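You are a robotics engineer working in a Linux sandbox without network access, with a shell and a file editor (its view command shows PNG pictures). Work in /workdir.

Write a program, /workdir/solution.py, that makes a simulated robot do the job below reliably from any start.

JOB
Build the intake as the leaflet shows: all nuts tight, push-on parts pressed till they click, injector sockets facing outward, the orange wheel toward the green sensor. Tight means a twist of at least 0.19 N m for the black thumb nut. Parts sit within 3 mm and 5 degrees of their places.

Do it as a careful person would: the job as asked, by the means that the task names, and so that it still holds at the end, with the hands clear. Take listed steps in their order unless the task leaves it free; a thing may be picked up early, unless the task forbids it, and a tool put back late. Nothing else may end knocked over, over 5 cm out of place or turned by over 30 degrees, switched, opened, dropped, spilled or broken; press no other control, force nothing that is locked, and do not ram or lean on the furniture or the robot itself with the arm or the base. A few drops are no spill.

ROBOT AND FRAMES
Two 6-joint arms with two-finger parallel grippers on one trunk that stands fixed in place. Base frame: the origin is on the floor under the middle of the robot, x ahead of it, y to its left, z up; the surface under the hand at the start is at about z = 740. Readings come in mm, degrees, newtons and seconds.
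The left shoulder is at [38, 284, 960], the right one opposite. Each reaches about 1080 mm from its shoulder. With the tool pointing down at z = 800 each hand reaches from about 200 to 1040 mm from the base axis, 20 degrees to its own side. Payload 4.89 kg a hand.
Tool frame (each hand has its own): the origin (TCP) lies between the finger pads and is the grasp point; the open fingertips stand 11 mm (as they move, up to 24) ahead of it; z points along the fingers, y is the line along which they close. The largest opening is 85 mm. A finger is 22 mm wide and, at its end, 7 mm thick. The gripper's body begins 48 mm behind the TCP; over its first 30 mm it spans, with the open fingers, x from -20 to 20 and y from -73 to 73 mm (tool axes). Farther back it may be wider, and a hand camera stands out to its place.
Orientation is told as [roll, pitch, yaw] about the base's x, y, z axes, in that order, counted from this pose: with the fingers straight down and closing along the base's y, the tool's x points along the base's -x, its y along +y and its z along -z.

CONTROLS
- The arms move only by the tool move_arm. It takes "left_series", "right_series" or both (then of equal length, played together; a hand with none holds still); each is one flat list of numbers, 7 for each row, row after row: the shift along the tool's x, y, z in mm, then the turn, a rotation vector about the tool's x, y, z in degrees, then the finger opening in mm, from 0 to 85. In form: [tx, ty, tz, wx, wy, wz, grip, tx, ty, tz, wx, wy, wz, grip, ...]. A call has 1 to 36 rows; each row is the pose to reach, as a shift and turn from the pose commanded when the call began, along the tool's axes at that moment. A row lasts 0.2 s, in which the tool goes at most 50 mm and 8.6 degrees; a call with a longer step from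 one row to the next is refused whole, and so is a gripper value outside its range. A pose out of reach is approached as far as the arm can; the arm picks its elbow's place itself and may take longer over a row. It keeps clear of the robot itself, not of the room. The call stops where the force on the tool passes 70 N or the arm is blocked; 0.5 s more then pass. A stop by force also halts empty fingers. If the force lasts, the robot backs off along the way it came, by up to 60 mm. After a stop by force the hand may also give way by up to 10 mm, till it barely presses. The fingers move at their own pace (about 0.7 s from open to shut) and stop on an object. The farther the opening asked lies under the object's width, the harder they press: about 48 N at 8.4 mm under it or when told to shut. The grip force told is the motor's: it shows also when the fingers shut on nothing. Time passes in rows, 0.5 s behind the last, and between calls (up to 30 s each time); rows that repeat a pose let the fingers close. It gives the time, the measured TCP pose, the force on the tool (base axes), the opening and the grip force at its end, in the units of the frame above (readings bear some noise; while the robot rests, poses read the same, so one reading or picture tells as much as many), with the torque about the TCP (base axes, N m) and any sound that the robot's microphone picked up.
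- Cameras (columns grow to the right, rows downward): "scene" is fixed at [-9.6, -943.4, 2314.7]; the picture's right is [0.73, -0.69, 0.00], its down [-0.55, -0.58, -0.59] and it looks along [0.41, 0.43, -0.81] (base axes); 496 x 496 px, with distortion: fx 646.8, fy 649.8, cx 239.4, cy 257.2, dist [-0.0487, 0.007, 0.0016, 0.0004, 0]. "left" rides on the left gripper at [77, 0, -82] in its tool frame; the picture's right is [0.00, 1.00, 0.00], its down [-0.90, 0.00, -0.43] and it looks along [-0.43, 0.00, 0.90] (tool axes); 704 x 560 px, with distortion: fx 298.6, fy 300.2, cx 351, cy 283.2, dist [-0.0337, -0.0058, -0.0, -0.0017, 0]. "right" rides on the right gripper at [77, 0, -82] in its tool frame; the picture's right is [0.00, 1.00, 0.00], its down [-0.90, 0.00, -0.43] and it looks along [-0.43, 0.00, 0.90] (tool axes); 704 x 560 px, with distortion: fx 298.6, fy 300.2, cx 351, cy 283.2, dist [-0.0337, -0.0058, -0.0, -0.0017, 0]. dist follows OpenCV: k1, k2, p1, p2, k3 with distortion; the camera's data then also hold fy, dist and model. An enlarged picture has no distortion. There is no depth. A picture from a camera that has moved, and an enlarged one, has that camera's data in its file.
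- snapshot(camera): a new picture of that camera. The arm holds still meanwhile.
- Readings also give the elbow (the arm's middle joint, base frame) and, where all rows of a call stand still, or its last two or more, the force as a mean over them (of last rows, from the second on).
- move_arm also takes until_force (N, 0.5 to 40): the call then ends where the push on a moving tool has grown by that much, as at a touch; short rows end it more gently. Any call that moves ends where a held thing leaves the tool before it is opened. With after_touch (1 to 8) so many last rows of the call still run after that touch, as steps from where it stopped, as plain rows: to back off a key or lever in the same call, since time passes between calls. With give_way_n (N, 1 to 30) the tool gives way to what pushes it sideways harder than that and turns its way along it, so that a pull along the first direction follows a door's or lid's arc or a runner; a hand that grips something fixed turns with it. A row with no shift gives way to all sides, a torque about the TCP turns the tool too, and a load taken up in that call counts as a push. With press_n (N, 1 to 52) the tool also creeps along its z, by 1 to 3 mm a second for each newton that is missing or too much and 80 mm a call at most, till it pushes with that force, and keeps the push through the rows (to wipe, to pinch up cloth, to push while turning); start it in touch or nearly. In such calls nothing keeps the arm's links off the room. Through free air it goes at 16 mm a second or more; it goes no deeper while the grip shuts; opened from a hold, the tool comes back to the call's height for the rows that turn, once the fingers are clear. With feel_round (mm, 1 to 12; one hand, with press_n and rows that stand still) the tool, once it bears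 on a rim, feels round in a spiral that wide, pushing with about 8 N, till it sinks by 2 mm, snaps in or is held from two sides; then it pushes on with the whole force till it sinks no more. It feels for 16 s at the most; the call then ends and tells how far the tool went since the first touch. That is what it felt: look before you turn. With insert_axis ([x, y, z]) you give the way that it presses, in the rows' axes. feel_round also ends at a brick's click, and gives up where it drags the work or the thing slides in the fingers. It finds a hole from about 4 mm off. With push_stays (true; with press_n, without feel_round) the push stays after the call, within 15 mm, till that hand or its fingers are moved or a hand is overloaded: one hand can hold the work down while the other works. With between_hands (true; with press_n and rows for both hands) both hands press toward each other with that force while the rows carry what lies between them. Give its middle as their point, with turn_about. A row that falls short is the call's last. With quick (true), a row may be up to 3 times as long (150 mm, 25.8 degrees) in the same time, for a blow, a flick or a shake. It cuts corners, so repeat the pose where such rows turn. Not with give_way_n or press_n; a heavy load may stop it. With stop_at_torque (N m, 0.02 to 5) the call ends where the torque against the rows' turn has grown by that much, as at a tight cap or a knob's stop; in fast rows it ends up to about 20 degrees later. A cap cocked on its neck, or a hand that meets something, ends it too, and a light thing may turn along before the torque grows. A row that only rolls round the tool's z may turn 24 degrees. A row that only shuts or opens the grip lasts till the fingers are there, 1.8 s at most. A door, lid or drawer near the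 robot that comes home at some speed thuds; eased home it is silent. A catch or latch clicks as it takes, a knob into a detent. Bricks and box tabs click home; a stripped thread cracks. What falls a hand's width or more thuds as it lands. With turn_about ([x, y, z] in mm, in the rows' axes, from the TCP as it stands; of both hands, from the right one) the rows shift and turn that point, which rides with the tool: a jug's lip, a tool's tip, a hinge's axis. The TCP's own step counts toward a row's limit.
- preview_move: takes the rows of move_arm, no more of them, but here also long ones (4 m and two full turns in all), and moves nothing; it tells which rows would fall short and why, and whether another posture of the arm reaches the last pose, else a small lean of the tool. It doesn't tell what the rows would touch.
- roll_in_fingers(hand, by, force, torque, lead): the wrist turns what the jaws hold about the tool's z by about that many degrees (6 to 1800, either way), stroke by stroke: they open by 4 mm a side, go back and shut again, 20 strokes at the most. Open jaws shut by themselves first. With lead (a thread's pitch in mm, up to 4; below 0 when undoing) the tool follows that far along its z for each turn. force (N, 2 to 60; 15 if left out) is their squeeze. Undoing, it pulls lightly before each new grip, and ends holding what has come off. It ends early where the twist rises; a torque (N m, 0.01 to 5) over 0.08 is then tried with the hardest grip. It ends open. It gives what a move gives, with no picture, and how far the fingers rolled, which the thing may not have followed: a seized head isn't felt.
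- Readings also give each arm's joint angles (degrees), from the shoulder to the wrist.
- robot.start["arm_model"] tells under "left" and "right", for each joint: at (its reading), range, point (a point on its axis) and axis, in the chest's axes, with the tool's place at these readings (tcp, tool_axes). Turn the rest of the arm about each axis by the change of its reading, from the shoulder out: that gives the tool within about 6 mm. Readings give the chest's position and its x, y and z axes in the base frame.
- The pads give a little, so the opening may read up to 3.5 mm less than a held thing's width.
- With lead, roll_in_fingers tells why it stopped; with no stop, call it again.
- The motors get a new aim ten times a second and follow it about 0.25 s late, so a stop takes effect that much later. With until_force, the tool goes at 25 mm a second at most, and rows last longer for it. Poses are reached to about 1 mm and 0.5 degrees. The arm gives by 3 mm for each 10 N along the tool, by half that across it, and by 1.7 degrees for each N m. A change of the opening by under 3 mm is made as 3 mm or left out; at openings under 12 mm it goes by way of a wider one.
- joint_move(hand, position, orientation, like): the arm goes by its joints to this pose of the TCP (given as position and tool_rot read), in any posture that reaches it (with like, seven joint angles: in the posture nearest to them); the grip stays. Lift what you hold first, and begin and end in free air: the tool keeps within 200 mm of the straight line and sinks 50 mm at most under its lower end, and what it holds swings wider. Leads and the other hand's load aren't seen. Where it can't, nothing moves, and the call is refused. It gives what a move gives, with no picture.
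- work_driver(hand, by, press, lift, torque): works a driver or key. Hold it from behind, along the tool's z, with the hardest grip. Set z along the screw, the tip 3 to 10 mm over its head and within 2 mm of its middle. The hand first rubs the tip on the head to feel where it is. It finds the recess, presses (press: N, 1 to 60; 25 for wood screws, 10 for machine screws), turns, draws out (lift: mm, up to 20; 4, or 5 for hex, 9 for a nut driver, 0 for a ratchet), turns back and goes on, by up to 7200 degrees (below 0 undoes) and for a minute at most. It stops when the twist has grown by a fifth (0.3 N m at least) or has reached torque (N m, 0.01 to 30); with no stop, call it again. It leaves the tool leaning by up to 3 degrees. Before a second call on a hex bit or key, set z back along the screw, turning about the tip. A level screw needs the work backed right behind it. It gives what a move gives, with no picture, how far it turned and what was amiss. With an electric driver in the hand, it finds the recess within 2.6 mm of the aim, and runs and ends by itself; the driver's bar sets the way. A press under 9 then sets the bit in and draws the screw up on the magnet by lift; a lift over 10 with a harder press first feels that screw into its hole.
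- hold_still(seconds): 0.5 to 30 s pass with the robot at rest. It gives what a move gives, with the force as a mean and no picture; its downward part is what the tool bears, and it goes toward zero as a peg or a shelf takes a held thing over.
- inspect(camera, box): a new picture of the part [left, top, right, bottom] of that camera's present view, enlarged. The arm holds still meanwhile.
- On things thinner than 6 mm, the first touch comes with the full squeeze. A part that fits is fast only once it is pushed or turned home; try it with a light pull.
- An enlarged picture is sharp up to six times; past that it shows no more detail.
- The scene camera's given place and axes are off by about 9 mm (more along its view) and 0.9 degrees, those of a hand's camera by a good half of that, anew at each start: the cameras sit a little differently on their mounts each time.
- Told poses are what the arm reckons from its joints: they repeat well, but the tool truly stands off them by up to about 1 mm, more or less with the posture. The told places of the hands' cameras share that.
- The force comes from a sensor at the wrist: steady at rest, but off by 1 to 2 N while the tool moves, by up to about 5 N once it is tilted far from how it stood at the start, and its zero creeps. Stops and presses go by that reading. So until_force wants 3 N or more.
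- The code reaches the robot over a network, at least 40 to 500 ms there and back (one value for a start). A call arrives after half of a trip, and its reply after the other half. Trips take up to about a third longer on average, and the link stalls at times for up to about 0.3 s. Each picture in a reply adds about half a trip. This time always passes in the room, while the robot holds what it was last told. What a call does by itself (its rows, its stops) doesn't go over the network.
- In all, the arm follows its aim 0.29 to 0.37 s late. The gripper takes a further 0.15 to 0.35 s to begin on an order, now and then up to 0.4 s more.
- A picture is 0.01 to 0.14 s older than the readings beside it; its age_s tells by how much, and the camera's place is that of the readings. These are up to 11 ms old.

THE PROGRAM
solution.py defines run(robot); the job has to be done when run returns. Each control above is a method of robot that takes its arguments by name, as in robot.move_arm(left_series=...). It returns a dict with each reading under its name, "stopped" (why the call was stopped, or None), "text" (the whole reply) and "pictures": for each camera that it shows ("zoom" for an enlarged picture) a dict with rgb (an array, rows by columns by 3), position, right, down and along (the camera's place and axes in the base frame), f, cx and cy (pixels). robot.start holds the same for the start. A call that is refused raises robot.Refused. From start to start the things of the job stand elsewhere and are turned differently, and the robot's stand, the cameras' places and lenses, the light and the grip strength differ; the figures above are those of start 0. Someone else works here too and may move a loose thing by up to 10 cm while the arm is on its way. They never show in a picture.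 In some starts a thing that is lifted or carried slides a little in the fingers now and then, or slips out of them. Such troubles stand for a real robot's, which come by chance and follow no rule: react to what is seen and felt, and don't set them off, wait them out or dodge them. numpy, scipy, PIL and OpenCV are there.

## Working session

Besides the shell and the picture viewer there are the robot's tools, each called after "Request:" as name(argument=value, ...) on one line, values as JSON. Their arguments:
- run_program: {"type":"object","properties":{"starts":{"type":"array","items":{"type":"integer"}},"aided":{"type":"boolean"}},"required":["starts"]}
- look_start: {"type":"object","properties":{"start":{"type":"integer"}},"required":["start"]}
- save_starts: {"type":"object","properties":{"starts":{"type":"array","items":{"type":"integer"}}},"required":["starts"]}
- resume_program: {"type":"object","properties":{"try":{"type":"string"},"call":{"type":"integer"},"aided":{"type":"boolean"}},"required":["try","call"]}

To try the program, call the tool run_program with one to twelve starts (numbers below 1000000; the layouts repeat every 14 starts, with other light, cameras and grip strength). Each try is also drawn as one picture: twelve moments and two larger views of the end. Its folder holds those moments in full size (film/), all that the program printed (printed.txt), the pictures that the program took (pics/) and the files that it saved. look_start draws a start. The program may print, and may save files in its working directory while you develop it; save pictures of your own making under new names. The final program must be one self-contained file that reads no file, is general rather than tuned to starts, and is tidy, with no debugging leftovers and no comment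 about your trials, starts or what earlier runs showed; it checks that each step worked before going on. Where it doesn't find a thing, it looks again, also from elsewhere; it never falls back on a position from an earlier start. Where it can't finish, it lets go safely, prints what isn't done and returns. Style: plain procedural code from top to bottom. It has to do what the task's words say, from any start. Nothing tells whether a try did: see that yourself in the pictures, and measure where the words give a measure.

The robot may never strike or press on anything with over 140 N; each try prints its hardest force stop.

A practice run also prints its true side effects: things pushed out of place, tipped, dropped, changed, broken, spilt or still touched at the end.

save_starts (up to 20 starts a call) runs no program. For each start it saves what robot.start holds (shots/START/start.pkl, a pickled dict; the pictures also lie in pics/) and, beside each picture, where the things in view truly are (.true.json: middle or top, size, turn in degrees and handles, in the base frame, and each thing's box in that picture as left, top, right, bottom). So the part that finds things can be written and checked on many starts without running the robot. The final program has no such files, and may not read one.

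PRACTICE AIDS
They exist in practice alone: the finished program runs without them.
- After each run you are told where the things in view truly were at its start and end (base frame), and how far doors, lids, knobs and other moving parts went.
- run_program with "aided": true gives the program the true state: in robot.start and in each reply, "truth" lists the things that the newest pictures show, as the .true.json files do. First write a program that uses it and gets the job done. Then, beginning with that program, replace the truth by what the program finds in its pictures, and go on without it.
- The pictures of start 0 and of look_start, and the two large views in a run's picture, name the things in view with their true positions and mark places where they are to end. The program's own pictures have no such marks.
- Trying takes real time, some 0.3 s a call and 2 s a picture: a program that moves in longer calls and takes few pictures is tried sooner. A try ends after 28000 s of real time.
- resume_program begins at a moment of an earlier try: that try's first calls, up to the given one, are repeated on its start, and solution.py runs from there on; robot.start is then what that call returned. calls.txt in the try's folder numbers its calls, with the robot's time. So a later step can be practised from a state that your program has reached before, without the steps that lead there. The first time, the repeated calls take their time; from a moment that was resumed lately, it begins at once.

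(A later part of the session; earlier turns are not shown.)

```bash
cd /workdir && ls && wc -l src/*.py && cat src/00_header.py src/10_geometry.py
```

```text
build.sh
data
dev
mont.py
pics
runs
shots
solution.py
src
start0
v
   17 src/00_header.py
  182 src/10_geometry.py
  151 src/20_shapes.py
  157 src/30_arm.py
  296 src/40_vision.py
  163 src/45_finding.py
  353 src/50_planning.py
  234 src/55_looking.py
  277 src/60_handling.py
  107 src/70_job.py
 1937 total
"""Build the intake as its leaflet shows.

The hand cameras find each part by its colours and measure it by its edges. A planner chooses the
hand and the hold, if need be by way of the other hand or the table. Each part is lined up with its
seat by sight, pressed or screwed home by force, and looked at again once it is let go.
Lengths are in mm and angles in degrees; a pose is a 4 x 4 matrix.
"""
import contextlib
import functools
import itertools

import cv2
import numpy as np
from scipy.spatial.transform import Rotation

TABLE = 740.0

# ---------------------------------------------------------------- geometry

X, Y, Z = np.eye(3)
inv = np.linalg.inv
norm = np.linalg.norm


def unit(v):
    v = np.asarray(v, float)
    return v / np.maximum(norm(v, axis=-1, keepdims=True), 1e-9)


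def rot(degrees):
    """The rotation matrices of one or more rotation vectors."""
    return Rotation.from_rotvec(np.radians(degrees)).as_matrix()


def rotvec(R):
    return np.degrees(Rotation.from_matrix(R[..., :3, :3]).as_rotvec())


def pose(p=(0, 0, 0), R=np.eye(3)):
    T = np.zeros(np.broadcast_shapes(np.shape(p)[:-1], np.shape(R)[:-2]) + (4, 4))
    T[..., :3, :3], T[..., :3, 3], T[..., 3, 3] = R, p, 1
    return T


def turn(degrees):
    return pose(R=rot(degrees))


def spins(step):
    return turn(np.arange(0, 360, step)[:, None] * Z)


def shifted(T, by):
    return pose(T[..., :3, 3] + by, T[..., :3, :3])


def pairs(A, B):
    """The product of each pose of A with each pose of B."""
    return (A.reshape(-1, 1, 4, 4) @ B.reshape(1, -1, 4, 4)).reshape(-1, 4, 4)


def apply(T, points):
    if T.ndim == 2:
        return np.asarray(points, float) @ T[:3, :3].T + T[:3, 3]
    return points @ T[:, :3, :3].swapaxes(1, 2) + T[:, None, :3, 3]


def angle(a, b):
    return np.degrees(np.arccos(np.clip((unit(a) * unit(b)).sum(-1), -1, 1)))


def heading(v):
    return np.degrees(np.arctan2(v[1], v[0]))


def aligning(a, b):
    """The smallest rotation that takes direction a to direction b."""
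    return rot(unit(np.cross(a, b)) * angle(a, b))


def outline(half_x, half_y, corner=0):
    """Corners of a rounded rectangle, a circle if all three measures are equal."""
    if corner == 0:
        return np.array([[1, 1], [-1, 1], [-1, -1], [1, -1]]) * [half_x, half_y]
    if half_x == half_y == corner:
        a = np.radians(np.arange(0, 360, 10))
        return corner * np.c_[np.cos(a), np.sin(a)]
    a = np.radians(np.arange(4)[:, None] * 90 + np.linspace(0, 90, 7)).ravel()
    centres = np.repeat(outline(half_x - corner, half_y - corner), 7, axis=0)
    return centres + corner * np.c_[np.cos(a), np.sin(a)]


def solid(colour, low, high, z0, z1, at=np.eye(4)):
    """A convex piece between two outlines at the heights z0 and z1 of the frame `at`."""
    a, b = apply(at, np.c_[low, np.full(len(low), z0)]), apply(at, np.c_[high, np.full(len(high), z1)])
    normals = np.vstack([unit(np.cross(np.roll(a, -1, 0) - a, b - a)), -at[:3, 2], at[:3, 2]])
    offsets = (normals * np.vstack([a, a[0], b[0]])).sum(1)
    centre = (a + b).mean(0) / 2
    return dict(colour=colour, rings=(a, b), normals=normals, offsets=offsets, centre=centre,
                radius=norm(np.vstack([a, b]) - centre, axis=1).max())


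def block(colour, xs, ys, zs, corner=0, taper=0):
    half = np.array([xs[1] - xs[0], ys[1] - ys[0]]) / 2
    at = pose([np.mean(xs), np.mean(ys), 0])
    return [solid(colour, outline(*half, corner), outline(*(half - taper), corner), *zs, at)]


def bar(colour, start, end, half_x, half_y):
    section, way = outline(half_x, half_y), np.subtract(end, start)
    return [solid(colour, section, section, -half_y, norm(way) + half_y, pose(start, aligning(Z, way)))]


def lathe(colour, profile, at=(0, 0, 0), axis=Z):
    """The pieces of a turned shape, from its (height, radius) profile."""
    frame = pose(at, aligning(Z, axis))
    return [solid(colour, outline(r0, r0, r0), outline(r1, r1, r1), z0, z1, frame)
            for (z0, r0), (z1, r1) in zip(profile, profile[1:]) if z1 > z0]


def disc(colour, radius, at, facing=1):
    """A patch of colour on a face that looks up (1) or down (-1)."""
    return [dict(colour=colour, at=np.array(at, float), size=radius, normal=Z * facing)]


def ring(colour, radius, at, facing=1):
    """A disc with a sharp rim, such as a hole."""
    return [dict(disc(colour, radius, at, facing)[0], hole=np.c_[outline(radius, radius, radius), np.zeros(36)] + at)]


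def edge_samples(pieces, step):
    """Points on all edges: place, direction and the normals of the two faces that meet there."""
    rows = []
    for piece in pieces:
        if 'hole' in piece:
            a = piece['hole'][::1 if piece['size'] > 3 * step else 2]
            n = np.tile(piece['normal'], (len(a), 1))
            rows.append(np.stack([a, unit(np.roll(a, -1, 0) - np.roll(a, 1, 0)), n, n], 1))
        if 'rings' not in piece:
            continue
        (a, b), n = piece['rings'], piece['normals']
        sides = n[:-2]
        for start, end, n1, n2 in ((a, np.roll(a, -1, 0), sides, sides * 0 + n[-2]),
                                   (b, np.roll(b, -1, 0), sides, sides * 0 + n[-1]),
                                   (a, b, sides, np.roll(sides, 1, 0))):
            steps = norm(end - start, axis=1) / step
            marks = np.cumsum(steps) if end is not b else np.cumsum(np.ceil(steps))
            s = np.arange(0.5, marks[-1])
            i = np.searchsorted(marks, s)
            t = (marks[i] - s) / np.diff(marks, prepend=0)[i]
            rows.append(np.stack([end[i] + (start - end)[i] * t[:, None], unit(end - start)[i], n1[i], n2[i]], 1))
    return np.concatenate(rows)


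def depth_in(pieces, points):
    """How far each point lies inside the pieces; below zero outside."""
    return np.max([(p['offsets'] - points @ p['normals'].T).min(1) for p in pieces], axis=0)


def surface_samples(pieces, step):
    """Points spread over the outer surface, with their normals and colours."""
    solids = [p for p in pieces if 'rings' in p]
    random = np.random.default_rng(0)
    points, normals, colours = [], [], []
    for piece in solids:
        a, b = piece['rings']
        a2, b2, count = np.roll(a, -1, 0), np.roll(b, -1, 0), len(a)
        triangles = np.concatenate([np.stack(t, 1) for t in (
            (a, a2, b), (a2, b2, b), (a, a2, a * 0 + a.mean(0)), (b, b2, b * 0 + b.mean(0)))])
        faces = np.r_[np.arange(count), np.arange(count), [count] * count, [count + 1] * count]
        area = np.cumsum(norm(np.cross(*(triangles[:, 1:] - triangles[:, :1]).swapaxes(0, 1)), axis=1)) / 2
        i = np.searchsorted(area, np.arange(0.5 * step ** 2, area[-1], step ** 2))
        points.append((random.dirichlet([1, 1, 1], len(i))[:, :, None] * triangles[i]).sum(1))
        normals.append(piece['normals'][faces[i]])
        colours += [piece['colour']] * len(i)
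    points, normals, colours = np.vstack(points), np.vstack(normals), np.array(colours, dtype=object)
    for piece in pieces:
        if 'rings' not in piece:
            offset = points - piece['at']
            colours[(abs(offset[:, 2]) < 0.1) & (norm(offset, axis=1) < piece['size'])] = piece['colour']
    outer = depth_in(solids, points + 0.2 * normals) < 0
    return points[outer], normals[outer], colours[outer]


def hidden(solids, points, eye):
    """Which of the points the solids hide from the eye."""
    result = np.zeros(len(points), bool)
    rays = eye - points
    directions = unit(rays)
    for piece in solids:
        offset = piece['centre'] - points
        along = np.maximum((offset * directions).sum(1), 0)
        i = np.flatnonzero(~result & ((offset ** 2).sum(1) - along ** 2 < piece['radius'] ** 2))
        if len(i):
            room = piece['offsets'] - 0.15 - points[i] @ piece['normals'].T
            rate = rays[i] @ piece['normals'].T + 1e-9
            t = room / rate
            result[i] = np.where(rate < 0, t, 0).max(1).clip(0) < np.where(rate > 0, t, 1).min(1).clip(None, 1)
    return result
```

```bash
cd /workdir && cat src/30_arm.py src/50_planning.py
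```

```text
# ---------------------------------------------------------------- the arms

world = {}
DOWN = np.diag([-1.0, 1, -1])
JOINT_LOW, JOINT_HIGH = np.array([[-160, -90, 8, -58, 15, -170], [160, 105, 156, 265, 165, 170]])
BALL_RADII = np.array([65, 65, 60, 50, 50, 55, 55, 55, 55, 35, 70, 45])


class Trouble(Exception):
    """A step did not work."""


def dot(a, b):
    return (a * b).sum(-1)


def swung(ahead, pitch):
    return ahead * np.sin(pitch)[..., None] + Z * np.cos(pitch)[..., None]


def joints_for(hand, T):
    """The joint angles for tool poses; the elbow reads zero where a pose is out of reach."""
    side, x, z = hand['side'], T[..., :3, 0], T[..., :3, 2]
    wrist = T[..., :3, 3] - 242 * z - hand['shoulder']
    pan = np.arctan2(wrist[..., 1], wrist[..., 0]) + side * np.arcsin(134 / norm(wrist[..., :2], axis=-1).clip(134))
    ahead = np.stack([np.cos(pan), np.sin(pan), 0 * pan], -1)
    across = np.cross(Z, ahead)
    link = unit(np.cross(z, across))
    out, up = dot(wrist - 100 * link, ahead), (wrist - 100 * link)[..., 2]
    elbow = np.arccos(np.clip((out ** 2 + up ** 2 - 425 ** 2 - 392 ** 2) / (2 * 425 * 392), -1, 1))
    lift = np.arctan2(out, up) - np.arctan2(392 * np.sin(elbow), 425 + 392 * np.cos(elbow))
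    return np.degrees(np.stack([-side * pan, lift, elbow, lift + elbow + np.arctan2(link[..., 2], dot(link, ahead)),
                                np.arccos(np.clip(-side * dot(z, across), -1, 1)),
                                np.arctan2(side * dot(x, np.cross(z, link)), -dot(x, link))], -1))


def arm_at(hand, joints):
    """The tool poses for joint angles, and the centres of the balls that stand for the arm."""
    side, (pan, lift, elbow, bend, swing, roll) = hand['side'], np.radians(joints).T
    ahead = np.stack([np.cos(pan), -side * np.sin(pan), 0 * pan], -1)
    inward = -side * np.cross(Z, ahead)
    knee = hand['shoulder'] + 425 * swung(ahead, lift)
    forearm, link = 392 * swung(ahead, lift + elbow), swung(ahead, lift + elbow - bend + np.pi / 2)
    wrist = knee + forearm + 134 * inward + 100 * link
    z = side * np.cross(link, inward) * np.sin(swing)[..., None] + inward * np.cos(swing)[..., None]
    x = side * np.cross(z, link) * np.sin(roll)[..., None] - link * np.cos(roll)[..., None]
    balls = [(hand['shoulder'] + knee) / 2 + 138 * inward, knee + 138 * inward, knee, knee + 0.4 * forearm,
             knee + 0.7 * forearm, knee + forearm, wrist - 100 * link, wrist, wrist + 100 * z,
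             wrist + 148 * z + 83 * x, wrist + 180 * z, wrist + 235 * z]
    return pose(wrist + 242 * z, np.stack([x, np.cross(z, x), z], -1)), np.stack(balls, -2)


def in_range(joints, slack=0):
    return ((joints > JOINT_LOW - slack) & (joints < JOINT_HIGH + slack)).all(-1)


def arm_balls(hand, T):
    return arm_at(hand, joints_for(hand, T))[1]


def arm_gap(a, b, count=len(BALL_RADII)):
    """The least distance between two arms, by their first `count` balls."""
    gaps = norm(a[..., :, None, :] - b[..., None, :, :], axis=-1) - BALL_RADII[:, None] - BALL_RADII
    gaps[..., count:, count:] = np.inf
    return gaps.min((-1, -2))


def other(hand):
    return next(h for h in world['hands'] if h is not hand)


def take_readings(reply):
    world['clicks'] += 'snap' in (reply.get('heard') or '')
    for hand in world['hands']:
        name = hand['name']
        axes = Rotation.from_euler('xyz', reply[name + '_tool_rot'], degrees=True).as_matrix() @ DOWN
        hand.update(tool=pose(reply[name + '_position'], axes), opening=reply[name + '_gripper_width'],
                    squeeze=reply[name + '_grip_force'], force=np.array(reply.get(name + '_mean force') or reply[name + '_contact_force']))
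    return reply


def has_lost(hand):
    return hand['held'] is not None and (hand['opening'] < hand['width'] - 8 or hand['squeeze'] < 5)


def between(A, B, shares):
    shares = np.asarray(shares)[..., None]
    return pose(A[:3, 3] + shares * (B - A)[:3, 3], A[:3, :3] @ rot(shares * rotvec(inv(A) @ B)))


def line(A, B, step=30):
    """Rows along the straight way from one pose to another."""
    count = int(max(norm((B - A)[:3, 3]) / step, norm(rotvec(inv(A) @ B)) / 7)) + 1
    return between(A, B, np.arange(1, count + 1) / count)


def joint_way(hand, A, B, step):
    """Rows along which all joints turn evenly from one pose to another."""
    poses = arm_at(hand, np.linspace(joints_for(hand, A), joints_for(hand, B), 400))[0]
    steps = inv(poses[:-1]) @ poses[1:]
    rows = np.cumsum(np.maximum(norm(steps[:, :3, 3], axis=1) / step, norm(rotvec(steps), axis=1) / 7))
    return np.concatenate([poses[np.searchsorted(rows, np.arange(1, rows[-1]))], [B]])


def send(hand, poses, **options):
    """Play poses as rows. Gives the reason if the robot stopped on the way."""
    for start in range(0, len(poses), 24):
        batch = np.array(poses[start:start + 24])
        steps = inv(hand['aim']) @ batch
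        rows = np.c_[steps[:, :3, 3], rotvec(steps), np.full(len(steps), hand['grip'])]
        reply = take_readings(world['robot'].move_arm(**{hand['name'] + '_series': rows.ravel().tolist()}, **options))
        hand['aim'] = hand['tool'] if reply['stopped'] else batch[-1]
        if has_lost(hand):
            raise Trouble(f'the {hand["held"]["kind"]} slipped out')
        if reply['stopped']:
            return reply['stopped']
    return None


def glide(hand, poses):
    """Move through free air, and bring the reckoned aim in line with the readings."""
    length = norm((poses[-1] - hand['aim'])[:3, 3]) + 3 * norm(rotvec(inv(hand['aim']) @ poses[-1]))
    stopped = send(hand, [*poses, poses[-1]])
    miss = norm((hand['tool'] - poses[-1])[:3, 3])
    hand['aim'] = between(hand['aim'], hand['tool'], min(1, 0.35 + length / 200 + (miss > 3)))
    if stopped or miss > 15:
        raise Trouble(f'the {hand["name"]} arm did not get through: {stopped}')


def move_straight(hand, T, step=20):
    try:
        glide(hand, line(hand['aim'], T, step))
    except Trouble as trouble:
        if 'left the tool' not in str(trouble):
            raise
        glide(hand, line(hand['aim'], T, step))


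def feel_to(hand, T, force):
    """Move slowly towards a pose. Tells whether the hand touched something on the way."""
    return send(hand, line(hand['aim'], T, 4), until_force=force) is not None


def feel_down(hand, T, force):
    """Move slowly towards a pose till a touch holds the hand up. Gives the way that is left."""
    left = np.inf
    while feel_to(hand, T, force):
        before, left = left, norm((hand['tool'] - T)[:3, 3])
        if left < 2 or left > before - 1.5:
            return left
    return 0


def set_grip(hand, opening):
    if abs(opening - hand['grip']) > 0.5:
        hand['grip'] = float(np.clip(opening, 0, 85))
        send(hand, [hand['aim']] * 5)
# ---------------------------------------------------------------- room to move

MAP_CORNER, MAP_SIZE = np.array([250, -950]), np.array([1200, 1900])
# From easy to tight: the fingers' gap beside the part, the margin to other things, and the cost of it.
ROOMS = ((6, 4, 0), (4, 2.5, 1), (2.5, 1.2, 3))


def footprint(thing):
    """The heights of a thing's top over the cells of the map that it covers."""
    if not np.array_equal(thing.get('drawn'), thing['pose']):
        thing['drawn'], thing['patches'] = thing['pose'], []
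        for piece in model(thing['kind'])['solids']:
            corners = apply(thing['pose'], np.vstack(piece['rings']))[:, :2] - MAP_CORNER
            low, high = (np.clip(c, 0, MAP_SIZE).astype(int) for c in (corners.min(0), corners.max(0) + 2))
            x, y = np.arange(low[0], high[0])[:, None] + MAP_CORNER[0], np.arange(low[1], high[1]) + MAP_CORNER[1]
            normals = piece['normals'] @ thing['pose'][:3, :3].T
            bottom, top = np.zeros(high - low), np.full(high - low, 2000.0)
            for (a, b, c), offset in zip(normals, piece['offsets'] + normals @ thing['pose'][:3, 3]):
                height = (offset - a * x - b * y) / (c or 1e-9)
                bottom, top = (np.maximum(bottom, height), top) if c < 0 else (bottom, np.minimum(top, height))
            thing['patches'].append((tuple(map(slice, low, high)), np.where(top >= bottom, top, 0).astype(np.int16)))
    return thing['patches']


def height_map(things):
    heights = np.zeros(MAP_SIZE, np.int16)
    for thing in things:
        for cells, tops in footprint(thing):
            heights[cells] = np.maximum(heights[cells], tops)
    return heights


def widened(heights, margin):
    size = 2 * round(margin) + 1
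    shape = cv2.getStructuringElement(cv2.MORPH_ELLIPSE if margin < 5 else cv2.MORPH_RECT, (size, size))
    return cv2.dilate(heights, shape) + np.int16(margin + 1)


def height_at(heights, points):
    return heights[tuple(np.clip(points[..., k] - MAP_CORNER[k] + 0.5, 0, MAP_SIZE[k] - 1).astype(int) for k in (0, 1))]


def clear_of(heights, points, floor=1.3):
    """Whether each point lies over the map and over the table."""
    return (points[..., 2] > height_at(heights, points)) & (points[..., 2] > TABLE + floor)


@functools.lru_cache(None)
def hand_points(opening):
    """Points on the hand; the farther from the fingertips, the more they stand out."""
    pads, pieces = pad_pieces(opening), gripper_pieces(opening)
    cloud = [edge_samples(pads, 4)[:, 0], *(ring for piece in pads for ring in piece['rings'])]
    for solids, step, margin in ((pieces[len(pads):], 7, 0.5), (WRIST_PIECES, 13, 5)):
        points, normals, _ = surface_samples(solids, step)
        cloud += [points + margin * normals, edge_samples(solids, 2 * step)[:, 0]]
    return np.vstack(cloud)


def room_at(T, width, maps):
    """The easiest of the ROOMS in which the fingers can come down round a part and shut; None if none."""
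    if clear_of(maps[-1], apply(T, hand_points(round(width)))).all():
        for room, heights in zip(ROOMS, maps):
            points = hand_points(min(85, round(width + 2 * room[0])))
            if all(clear_of(heights, apply(P, points)).all() for P in (T, backed_off(T, 20))):
                return room
    return None


def backed_off(T, distance):
    """The pose from which the fingers come down: as straight above as the plane of their pads allows."""
    return shifted(T, distance * unit(Z - T[..., :3, 1] * T[..., 2:3, 1]))


def way_is_clear(hand, poses, heights, tall):
    """Whether the arm, the hand and what it holds can pass through the poses."""
    poses = np.concatenate([line(A, B, 12) for A, B in zip(poses, poses[1:])])
    joints = joints_for(hand, poses)
    balls = arm_at(hand, joints)[1]
    if not in_range(joints, 5).all() or not clear_of(tall, balls[:, :9]).all():
        return False
    if arm_gap(balls, arm_balls(other(hand), other(hand)['aim'])).min() < 10:
        return False
    points = hand_points(round(min(85, hand['opening'])))
    if hand['held']:
        skin = model(hand['held']['kind'])['skin']
        points = np.vstack([points, apply(hand['hold'], skin[::1 + len(skin) // 500])])
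    return clear_of(heights, apply(poses, points), 8).all()


def way_up(hand, T, height):
    """The corners of a way up from a pose; at the end of the arm's reach it slants towards the shoulder."""
    inward = unit((hand['shoulder'] - T[:3, 3]) * [1, 1, 0])
    for early, late in ((0, 0), (0, 0.3), (0, 0.6), (0.3, 0.6)):
        first = shifted(T, min(height, 30) * (Z + early * inward))
        top = shifted(first, max(height - 30, 0) * (Z + late * inward))
        if in_range(joints_for(hand, np.array([first, top])), 2 + 10 * early).all():
            return [T, first, top]
    return None


def plan_way(hand, goal):
    """Rows that lead to a pose, over all that stands between."""
    plain = height_map(others())
    heights, tall = widened(plain, 12), widened(plain, 65)
    rises = []
    for T in (hand['aim'], goal):
        ways = filter(None, (way_up(hand, T, height) for height in (0, 20, 45, 75, 110, 150, 200, 260)))
        rises.append([way for way in ways if way_is_clear(hand, [way[-1]] * 2, heights, tall)])
    ends = sorted(itertools.product(*rises), key=lambda pair: pair[0][-1][2, 3] + pair[1][-1][2, 3])
    inner = shifted(between(hand['aim'], goal, 0.5), 0)
    inner[:3, 3] = 520, inner[1, 3], TABLE + 330
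    for through in ([], [inner]):
        for up, down in ends:
            stations = [up[-1], *through, down[-1]]
            across = [T for A, B in zip(stations, stations[1:]) for T in joint_way(hand, A, B, 20 if hand['held'] else 35)]
            if in_range(joints_for(hand, np.array(stations)), 5).all() and way_is_clear(hand, [up[-1]] + across, heights, tall):
                rows = [[T for A, B, step in zip(way, way[1:], steps) if not np.allclose(A, B) for T in line(A, B, step)]
                        for way, steps in ((up, (20, 20)), (down[::-1], (20, 10)))]
                return rows[0] + across + rows[1]
    return None


# ---------------------------------------------------------------- holds and routes

def pinch(at, width, spins_of_fingers, tilts, bites, cost=0, axes=np.eye(3)):
    """Holds whose pads meet at a point. `bites` tells how far the fingertips reach past it."""
    at = np.array([0, 0, at] if np.isscalar(at) else at, float)
    turns = pairs(turn(np.array(spins_of_fingers)[:, None] * Z), turn(np.array(tilts)[:, None] * Y))
    return [(pose(at, axes) @ turns @ pose(R=DOWN) @ pose((bite - fingertip(width)) * Z), width, cost + 0.7 * i)
            for i, bite in enumerate(bites)]


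def around(middles, spread, step):
    return [middle + offset for middle in middles for offset in np.arange(-spread, spread + 0.1, step)]


ANY_SPIN, ALONG_X, ALONG_Y = range(0, 360, 15), (90, 270), (0, 180)
STEEP, ANY_TILT, SIDEWAYS = around([0], 30, 7.5), around([0], 135, 7.5), around([-90, 90], 40, 10)
ENDS = rot(90 * X)
PINCHES = {
    'injector': pinch(31, 17, around(ALONG_Y, 15, 7.5), STEEP, (7, 4))
    + pinch(9, 17, np.arange(0, 360, 7.5), SIDEWAYS, (5.5, 3.5)) + pinch(12, 17, np.arange(0, 360, 7.5), SIDEWAYS, (5.5, 3.5), 0.3)
    + pinch((-5.2, 0, 31.5), 27.3, around(ALONG_X, 7.5, 7.5), SIDEWAYS, (5, 3), 1)
    + pinch(52, 10, np.arange(0, 360, 7.5), SIDEWAYS, (4,), 2) + pinch(26, 52, ALONG_Y, ANY_SPIN, (5, 3), 2, ENDS),
    'rail': [hold for y in (0, -20, 20) for hold in pinch((0, y, 18), 19, ALONG_X, ANY_TILT, (7, 2), abs(y) / 10)],
    'cover': pinch(53, 40, ANY_SPIN, STEEP, (4.5, 3, 1.5)),
    'nut': pinch(9.6, 23.2, ANY_SPIN, ANY_TILT + [-6, -4.5, 4.5, 6], (5.5, 3, 1))
    + pinch(6.5, 23.2, ANY_SPIN, SIDEWAYS, (5.5, 3, 1), 0.5) + pinch(7.5, 15, ALONG_Y, ANY_SPIN, (7,), 2, ENDS),
    'blue trumpet': pinch(53, 50, ANY_SPIN, ANY_TILT, (12, 7)) + pinch(9.5, 42, ANY_SPIN, SIDEWAYS, (10,), 1),
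    'silver trumpet': pinch(35, 50, ANY_SPIN, ANY_TILT, (11, 7)) + pinch(9.5, 42, ANY_SPIN, SIDEWAYS, (10,), 1),
    'green sensor': pinch(16, 18, ANY_SPIN, ANY_TILT, (6, 4)) + pinch(4, 19, ANY_SPIN, SIDEWAYS, (6, 4), 1.5)
    + pinch(13, 26, ALONG_Y, ANY_SPIN, (7,), 2, ENDS),
    'grey sensor': pinch(9.5, 20, ALONG_X, ANY_TILT, (5.5, 3.5)) + pinch(9.5, 28, ALONG_Y, ANY_TILT, (5.5, 3.5))
    + pinch(12.5, 25, ALONG_Y, ANY_SPIN, (4,), 2, ENDS),
    'restrictor': pinch(50, 47, ANY_SPIN, ANY_TILT, (11, 7)) + pinch(8, 49, ANY_SPIN, SIDEWAYS, (11,), 1)
    + pinch(31, 62, ALONG_Y, ANY_SPIN, (10,), 2, ENDS),
    'throttle': pinch(17, 48.6, ANY_SPIN, ANY_TILT, (9, 4)) + pinch(32, 39.6, ANY_SPIN, STEEP, (4.5,), 2),
    'filter': pinch(50, 48, ANY_SPIN, ANY_TILT, (10, 5)) + pinch(13, 57.2, ANY_SPIN, SIDEWAYS, (8,), 1),
}


def only_pads_touch(points, width):
    """Whether a part, given by its points in the tool's frame, keeps clear of the rest of the gripper."""
    x, y, z = points.T
    back = fingertip(width) - z
    beside = (back > 0) & (abs(x) < np.interp(back, (0, 3.7, 30, 36), (7.3, 11.3, 11.3, 20)))
    return not (beside & (abs(y) < width / 2 + 35) & ((abs(y) > width / 2 + 1) | (z < -45))).any()


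@functools.lru_cache(None)
def holds(kind):
    """The tool poses in a part's frame at which it is usually held, their widths and their costs."""
    m = model(kind)
    points = np.vstack([m['skin'][::1 + len(m['skin']) // 1500], m['corners']])
    kept = [(G, width, cost) for poses, width, cost in PINCHES[kind] for G in poses
            if only_pads_touch(apply(inv(G), points), width)]
    return tuple(map(np.array, zip(*kept)))


def rough_holds(hand, kind, P, count=20000):
    """Holds found by trial for a part as it lies: wherever two of its faces would meet the pads squarely."""
    m, random, up = model(kind), np.random.default_rng(), P[2, :3]
    skin, normals = (m[key][::1 + len(m['skin']) // 3000] for key in ('skin', 'skin_normals'))
    i = random.choice(np.flatnonzero(abs(normals @ up) < 0.6), count)
    y = unit(normals[i] + random.normal(0, 0.07, (count, 3)))
    z = np.einsum('nij,nj->ni', rot(y * random.uniform(-60, 60, (count, 1))), unit(y * (y @ up)[:, None] - up))
    tips = pose(skin[i], np.stack([np.cross(y, z), y, z], -1)) @ pose(random.uniform((-6, 0, 3), (6, 0, 11), (count, 3)))
    kept = [(np.eye(4), 0, np.inf)]
    for G in tips[stance_cost(hand, P @ tips @ pose(-22 * Z)) < np.inf][:4000]:
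        points, facing = apply(inv(G), skin), normals @ G[:3, 1]
        x, y, z = points.T
        under_pads = (z < 0) & (z > -36) & (abs(x) < np.interp(-z, (0, 3.7), (7, 11)))
        low, high = y[under_pads].min(), y[under_pads].max()
        a, b = (points[under_pads & (z < -2.5) & (abs(y - face) < 0.6) & (side * facing > 0.93)] for face, side in ((low, -1), (high, 1)))
        if len(a) and len(b) and high - low < 72 and norm((a[:, None] - b)[..., ::2], axis=-1).min() < 1.5 + (high - low) / 6:
            middle, bite = apply(G, (a.mean(0) + b.mean(0)) / 2), min(-a[:, 2].min(), -b[:, 2].min(), 8)
            G = G @ pose([0, (low + high) / 2, -fingertip(high - low)])
            if only_pads_touch(apply(inv(G), skin), high - low):
                kept.append((G, high - low, 8 - bite + norm(np.cross(middle - m['centre'], up)) / 8))
    return tuple(map(np.array, zip(*kept)))


def stance_cost(hand, T, rise=30):
    """How awkward tool poses are for an arm; infinite where it cannot take them and rise from them."""
    joints = joints_for(hand, T)
    fine = in_range(joints) & in_range(joints_for(hand, shifted(T, rise * Z)))
    cost = (joints[..., 5] / 130) ** 4 + (18 / joints[..., 2].clip(8)) ** 2 + ((joints[..., 4] - 90) / 65) ** 4
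    return np.where(fine, cost + norm(T[..., :3, 3] - hand['shoulder'], axis=-1) / 400, np.inf)


def lean(T):
    return angle(T[..., :3, 2], -Z)


def cheapest(legs):
    return min(filter(None, legs), key=lambda leg: leg['cost'], default=None)


def picks(hand, choice, P, maps):
    """The holds of a choice by which a hand can take a part from a pose, the cheapest first."""
    grips, widths, costs = choice
    T = P @ grips
    cost = costs + stance_cost(hand, T) + (lean(T) / 30) ** 2 + (T[:, 2, 1] / 0.15) ** 2
    rooms = [(i, room_at(T[i], widths[i], maps)) for i in np.flatnonzero((cost < np.inf) & (lean(T) < 63) & (abs(T[:, 2, 1]) < 0.62))]
    found = [dict(cost=cost[i] + room[2], hand=hand, hold=grips[i], width=widths[i], pick_room=room) for i, room in rooms if room]
    return sorted(found, key=lambda pick: pick['cost'])


def holds_from_above(hand, kind, most_lean):
    """The holds by which a hand might bring a part to its seat, whether or not it can take it so."""
    return [dict(cost=cost, hand=hand, hold=G, width=width) for G, width, cost in zip(*holds(kind)) if lean(G) < most_lean]


def carry(options, goals, maps, most_lean):
    """The cheapest of one hand's picks and the goal poses that go together, as a leg of a route; None if none."""
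    if not options:
        return None
    T = pairs(goals, np.array([pick['hold'] for pick in options]))
    upright = np.flatnonzero(lean(T) < most_lean)
    cost = np.array([pick['cost'] for pick in options])[upright % len(options)]
    cost += stance_cost(options[0]['hand'], T[upright]) + (lean(T[upright]) / (most_lean / 2.5)) ** 2
    best = None
    for k in np.argsort(cost)[:150]:
        if cost[k] >= (best['cost'] if best else np.inf):
            break
        pick = options[upright[k] % len(options)]
        room = room_at(T[upright[k]], pick['width'], maps)
        if room:
            best = cheapest([best, dict(pick, cost=cost[k] + room[2] / 2, goal=goals[upright[k] // len(options)], room=room)])
    return best


def hands_apart(A, width_a, B, width_b):
    """Whether two hands can hold the same part, the second coming in with its fingers open."""
    solids = gripper_pieces(round(width_a + 8)) + gripper_pieces(round(width_a)) + WRIST_PIECES
    return all(depth_in(solids, apply(inv(A) @ B, hand_points(round(width_b + gap)))).max() < -1.8 for gap in (0, 11))


def from_shoulders(places):
    return np.max([norm((places - hand['shoulder'])[:, :2], axis=1) for hand in world['hands']], axis=0)


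def meeting(giver, A, B):
    """A pose over the table at which two hands can hold a part by the holds A and B, and draw back; None if none."""
    places = places_on_table(65)
    places = places[np.argsort(from_shoulders(places) + 1000 * ~on_table(places, 120))[:5]]
    turns = pairs(np.concatenate([[np.eye(4)], pairs(spins(45), turn(np.outer((30, 60, 90), X)))]), spins(15))
    poses = pairs(pose(np.vstack([places + 140 * Z, places + 230 * Z])), turns)
    stances = [(hand, np.array([poses @ G, poses @ G @ pose(-110 * Z)])) for hand, G in ((giver, A), (other(giver), B))]
    cost = poses[:, 2, 3] / 100 - 4 * poses[:, 2, 2]
    cost += sum(stance_cost(hand, T).sum(0) + (lean(T[0]) / 90) ** 4 for hand, T in stances)
    heights, tall = (widened(height_map(others()), margin) for margin in (35, 80))
    for i in np.argsort(cost)[:min(400, np.isfinite(cost).sum())]:
        a, b = (arm_balls(hand, T[:, i]) for hand, T in stances)
        if arm_gap(a[:, None], b, 8).min() > 75 and clear_of(tall, np.array([a, b])[:, :, :9], 80).all():
            if all(clear_of(heights, apply(T[:, i], hand_points(30)), 35).all() for _, T in stances):
                return poses[i]
    return None


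def hand_over_leg(kind, options, goals, maps, most_lean):
    """A leg on which the other hand takes the part over and brings it to the goal; None if none."""
    giver = options[0]['hand']
    from_above = holds_from_above(other(giver), kind, most_lean)
    for _ in range(6):
        second = carry(from_above, goals, maps, most_lean)
        if not second:
            break
        apart = [pick for pick in options if norm((pick['hold'] - second['hold'])[:3, 3]) > 20 and pick['hold'][2, 3] < 30]
        for pick in apart[:25 if kind == 'injector' else 150]:
            if hands_apart(pick['hold'], pick['width'], second['hold'], second['width']):
                if meeting(giver, pick['hold'], second['hold']) is not None:
                    return dict(pick, cost=pick['cost'] + second['cost'], second=second)
        from_above = [pick for pick in from_above if pick['hold'] is not second['hold']]
    return None


def free_spots(heights, count):
    """Roomy places on the table, within easy reach."""
    free = cv2.distanceTransform((heights == 0).astype(np.uint8), cv2.DIST_L2, 3)
    places = places_on_table(20)
    places = places[on_table(places, 55)]
    room = free[tuple((places[:, :2] - MAP_CORNER).astype(int).T)]
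    merit, spots = np.minimum(room, 90) - np.maximum(from_shoulders(places) - 820, 0) / 8 + 15 * on_table(places, 110), []
    for spot in world['bad spots']:
        merit[norm(places - spot, axis=1) < 70] -= 100
    while len(spots) < count and merit.max() > -np.inf:
        spots.append((places[merit.argmax()], room[merit.argmax()]))
        merit[norm(places - spots[-1][0], axis=1) < 90] = -np.inf
    return spots


def resting_goals(kind, heights):
    """Sets of poses in which a part can be put down on the way, upright ones first."""
    m = model(kind)
    rests = sorted(m['rests'][:{'injector': 2, 'rail': 1}.get(kind)], key=lambda rest: -rest[2, 2])
    spots = [spot for spot, room in free_spots(heights, 6) if room > min(m['radius'], 60) + 10]
    for rest in rests:
        for spot in spots:
            poses = pose(spot) @ spins(15) @ rest
            poses = poses[clear_of(heights, apply(poses, m['spots']) + 2 * Z, 0).all(1)]
            if len(poses) >= 6:
                yield from [poses] if kind in ROUND and abs(rest[2, 2]) > 0.9 else np.array_split(poses, 6)


def plan_route(thing, seats, most_lean, rough):
    """The first leg of the shortest route of a part to one of its seat poses; None if none.

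    A `rough` route begins with a hold found by trial, which only serves to get the part to a better place.
    """
    kind, heights, hands = thing['kind'], height_map(others(thing)), world['hands']
    maps = [widened(heights, room[1]) for room in ROOMS]
    if not any(carry(holds_from_above(hand, kind, most_lean), seats, maps, most_lean) for hand in hands):
        return None
    routes, seen, detours = [[]], [], 0
    while routes:
        route = routes.pop(0)
        P, by_trial = route[-1]['goal'] if route else thing['pose'], rough and not route
        options = [picks(hand, rough_holds(hand, kind, P) if by_trial else holds(kind), P, maps) for hand in hands]
        leg = None if by_trial else cheapest(carry(found, seats, maps, most_lean) for found in options)
        if not leg and (kind == 'injector' and not by_trial or kind == 'rail' and P[2, 2] < 0.5):
            leg = cheapest(hand_over_leg(kind, found, seats, maps, most_lean) for found in options if found)
        if leg:
            return dict(route[0] if route else leg, last=not route)
        if any(options) and detours < 8:
            detours += 1
            stops = (cheapest(carry(found, goals, maps, 63) for found in options) for goals in resting_goals(kind, heights))
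            fresh = [leg for leg in stops if leg and not any(same_pose(kind, leg['goal'], T, 30, 30) for T in seen)]
            for leg in sorted(fresh, key=lambda leg: leg['cost'] - 10 * leg['goal'][2, 2])[:8]:
                seen.append(leg['goal'])
                routes.append(route + [leg])
            routes.sort(key=lambda route: 0.9 * len(route) - round(route[-1]['goal'][2, 2]))
    return None
```

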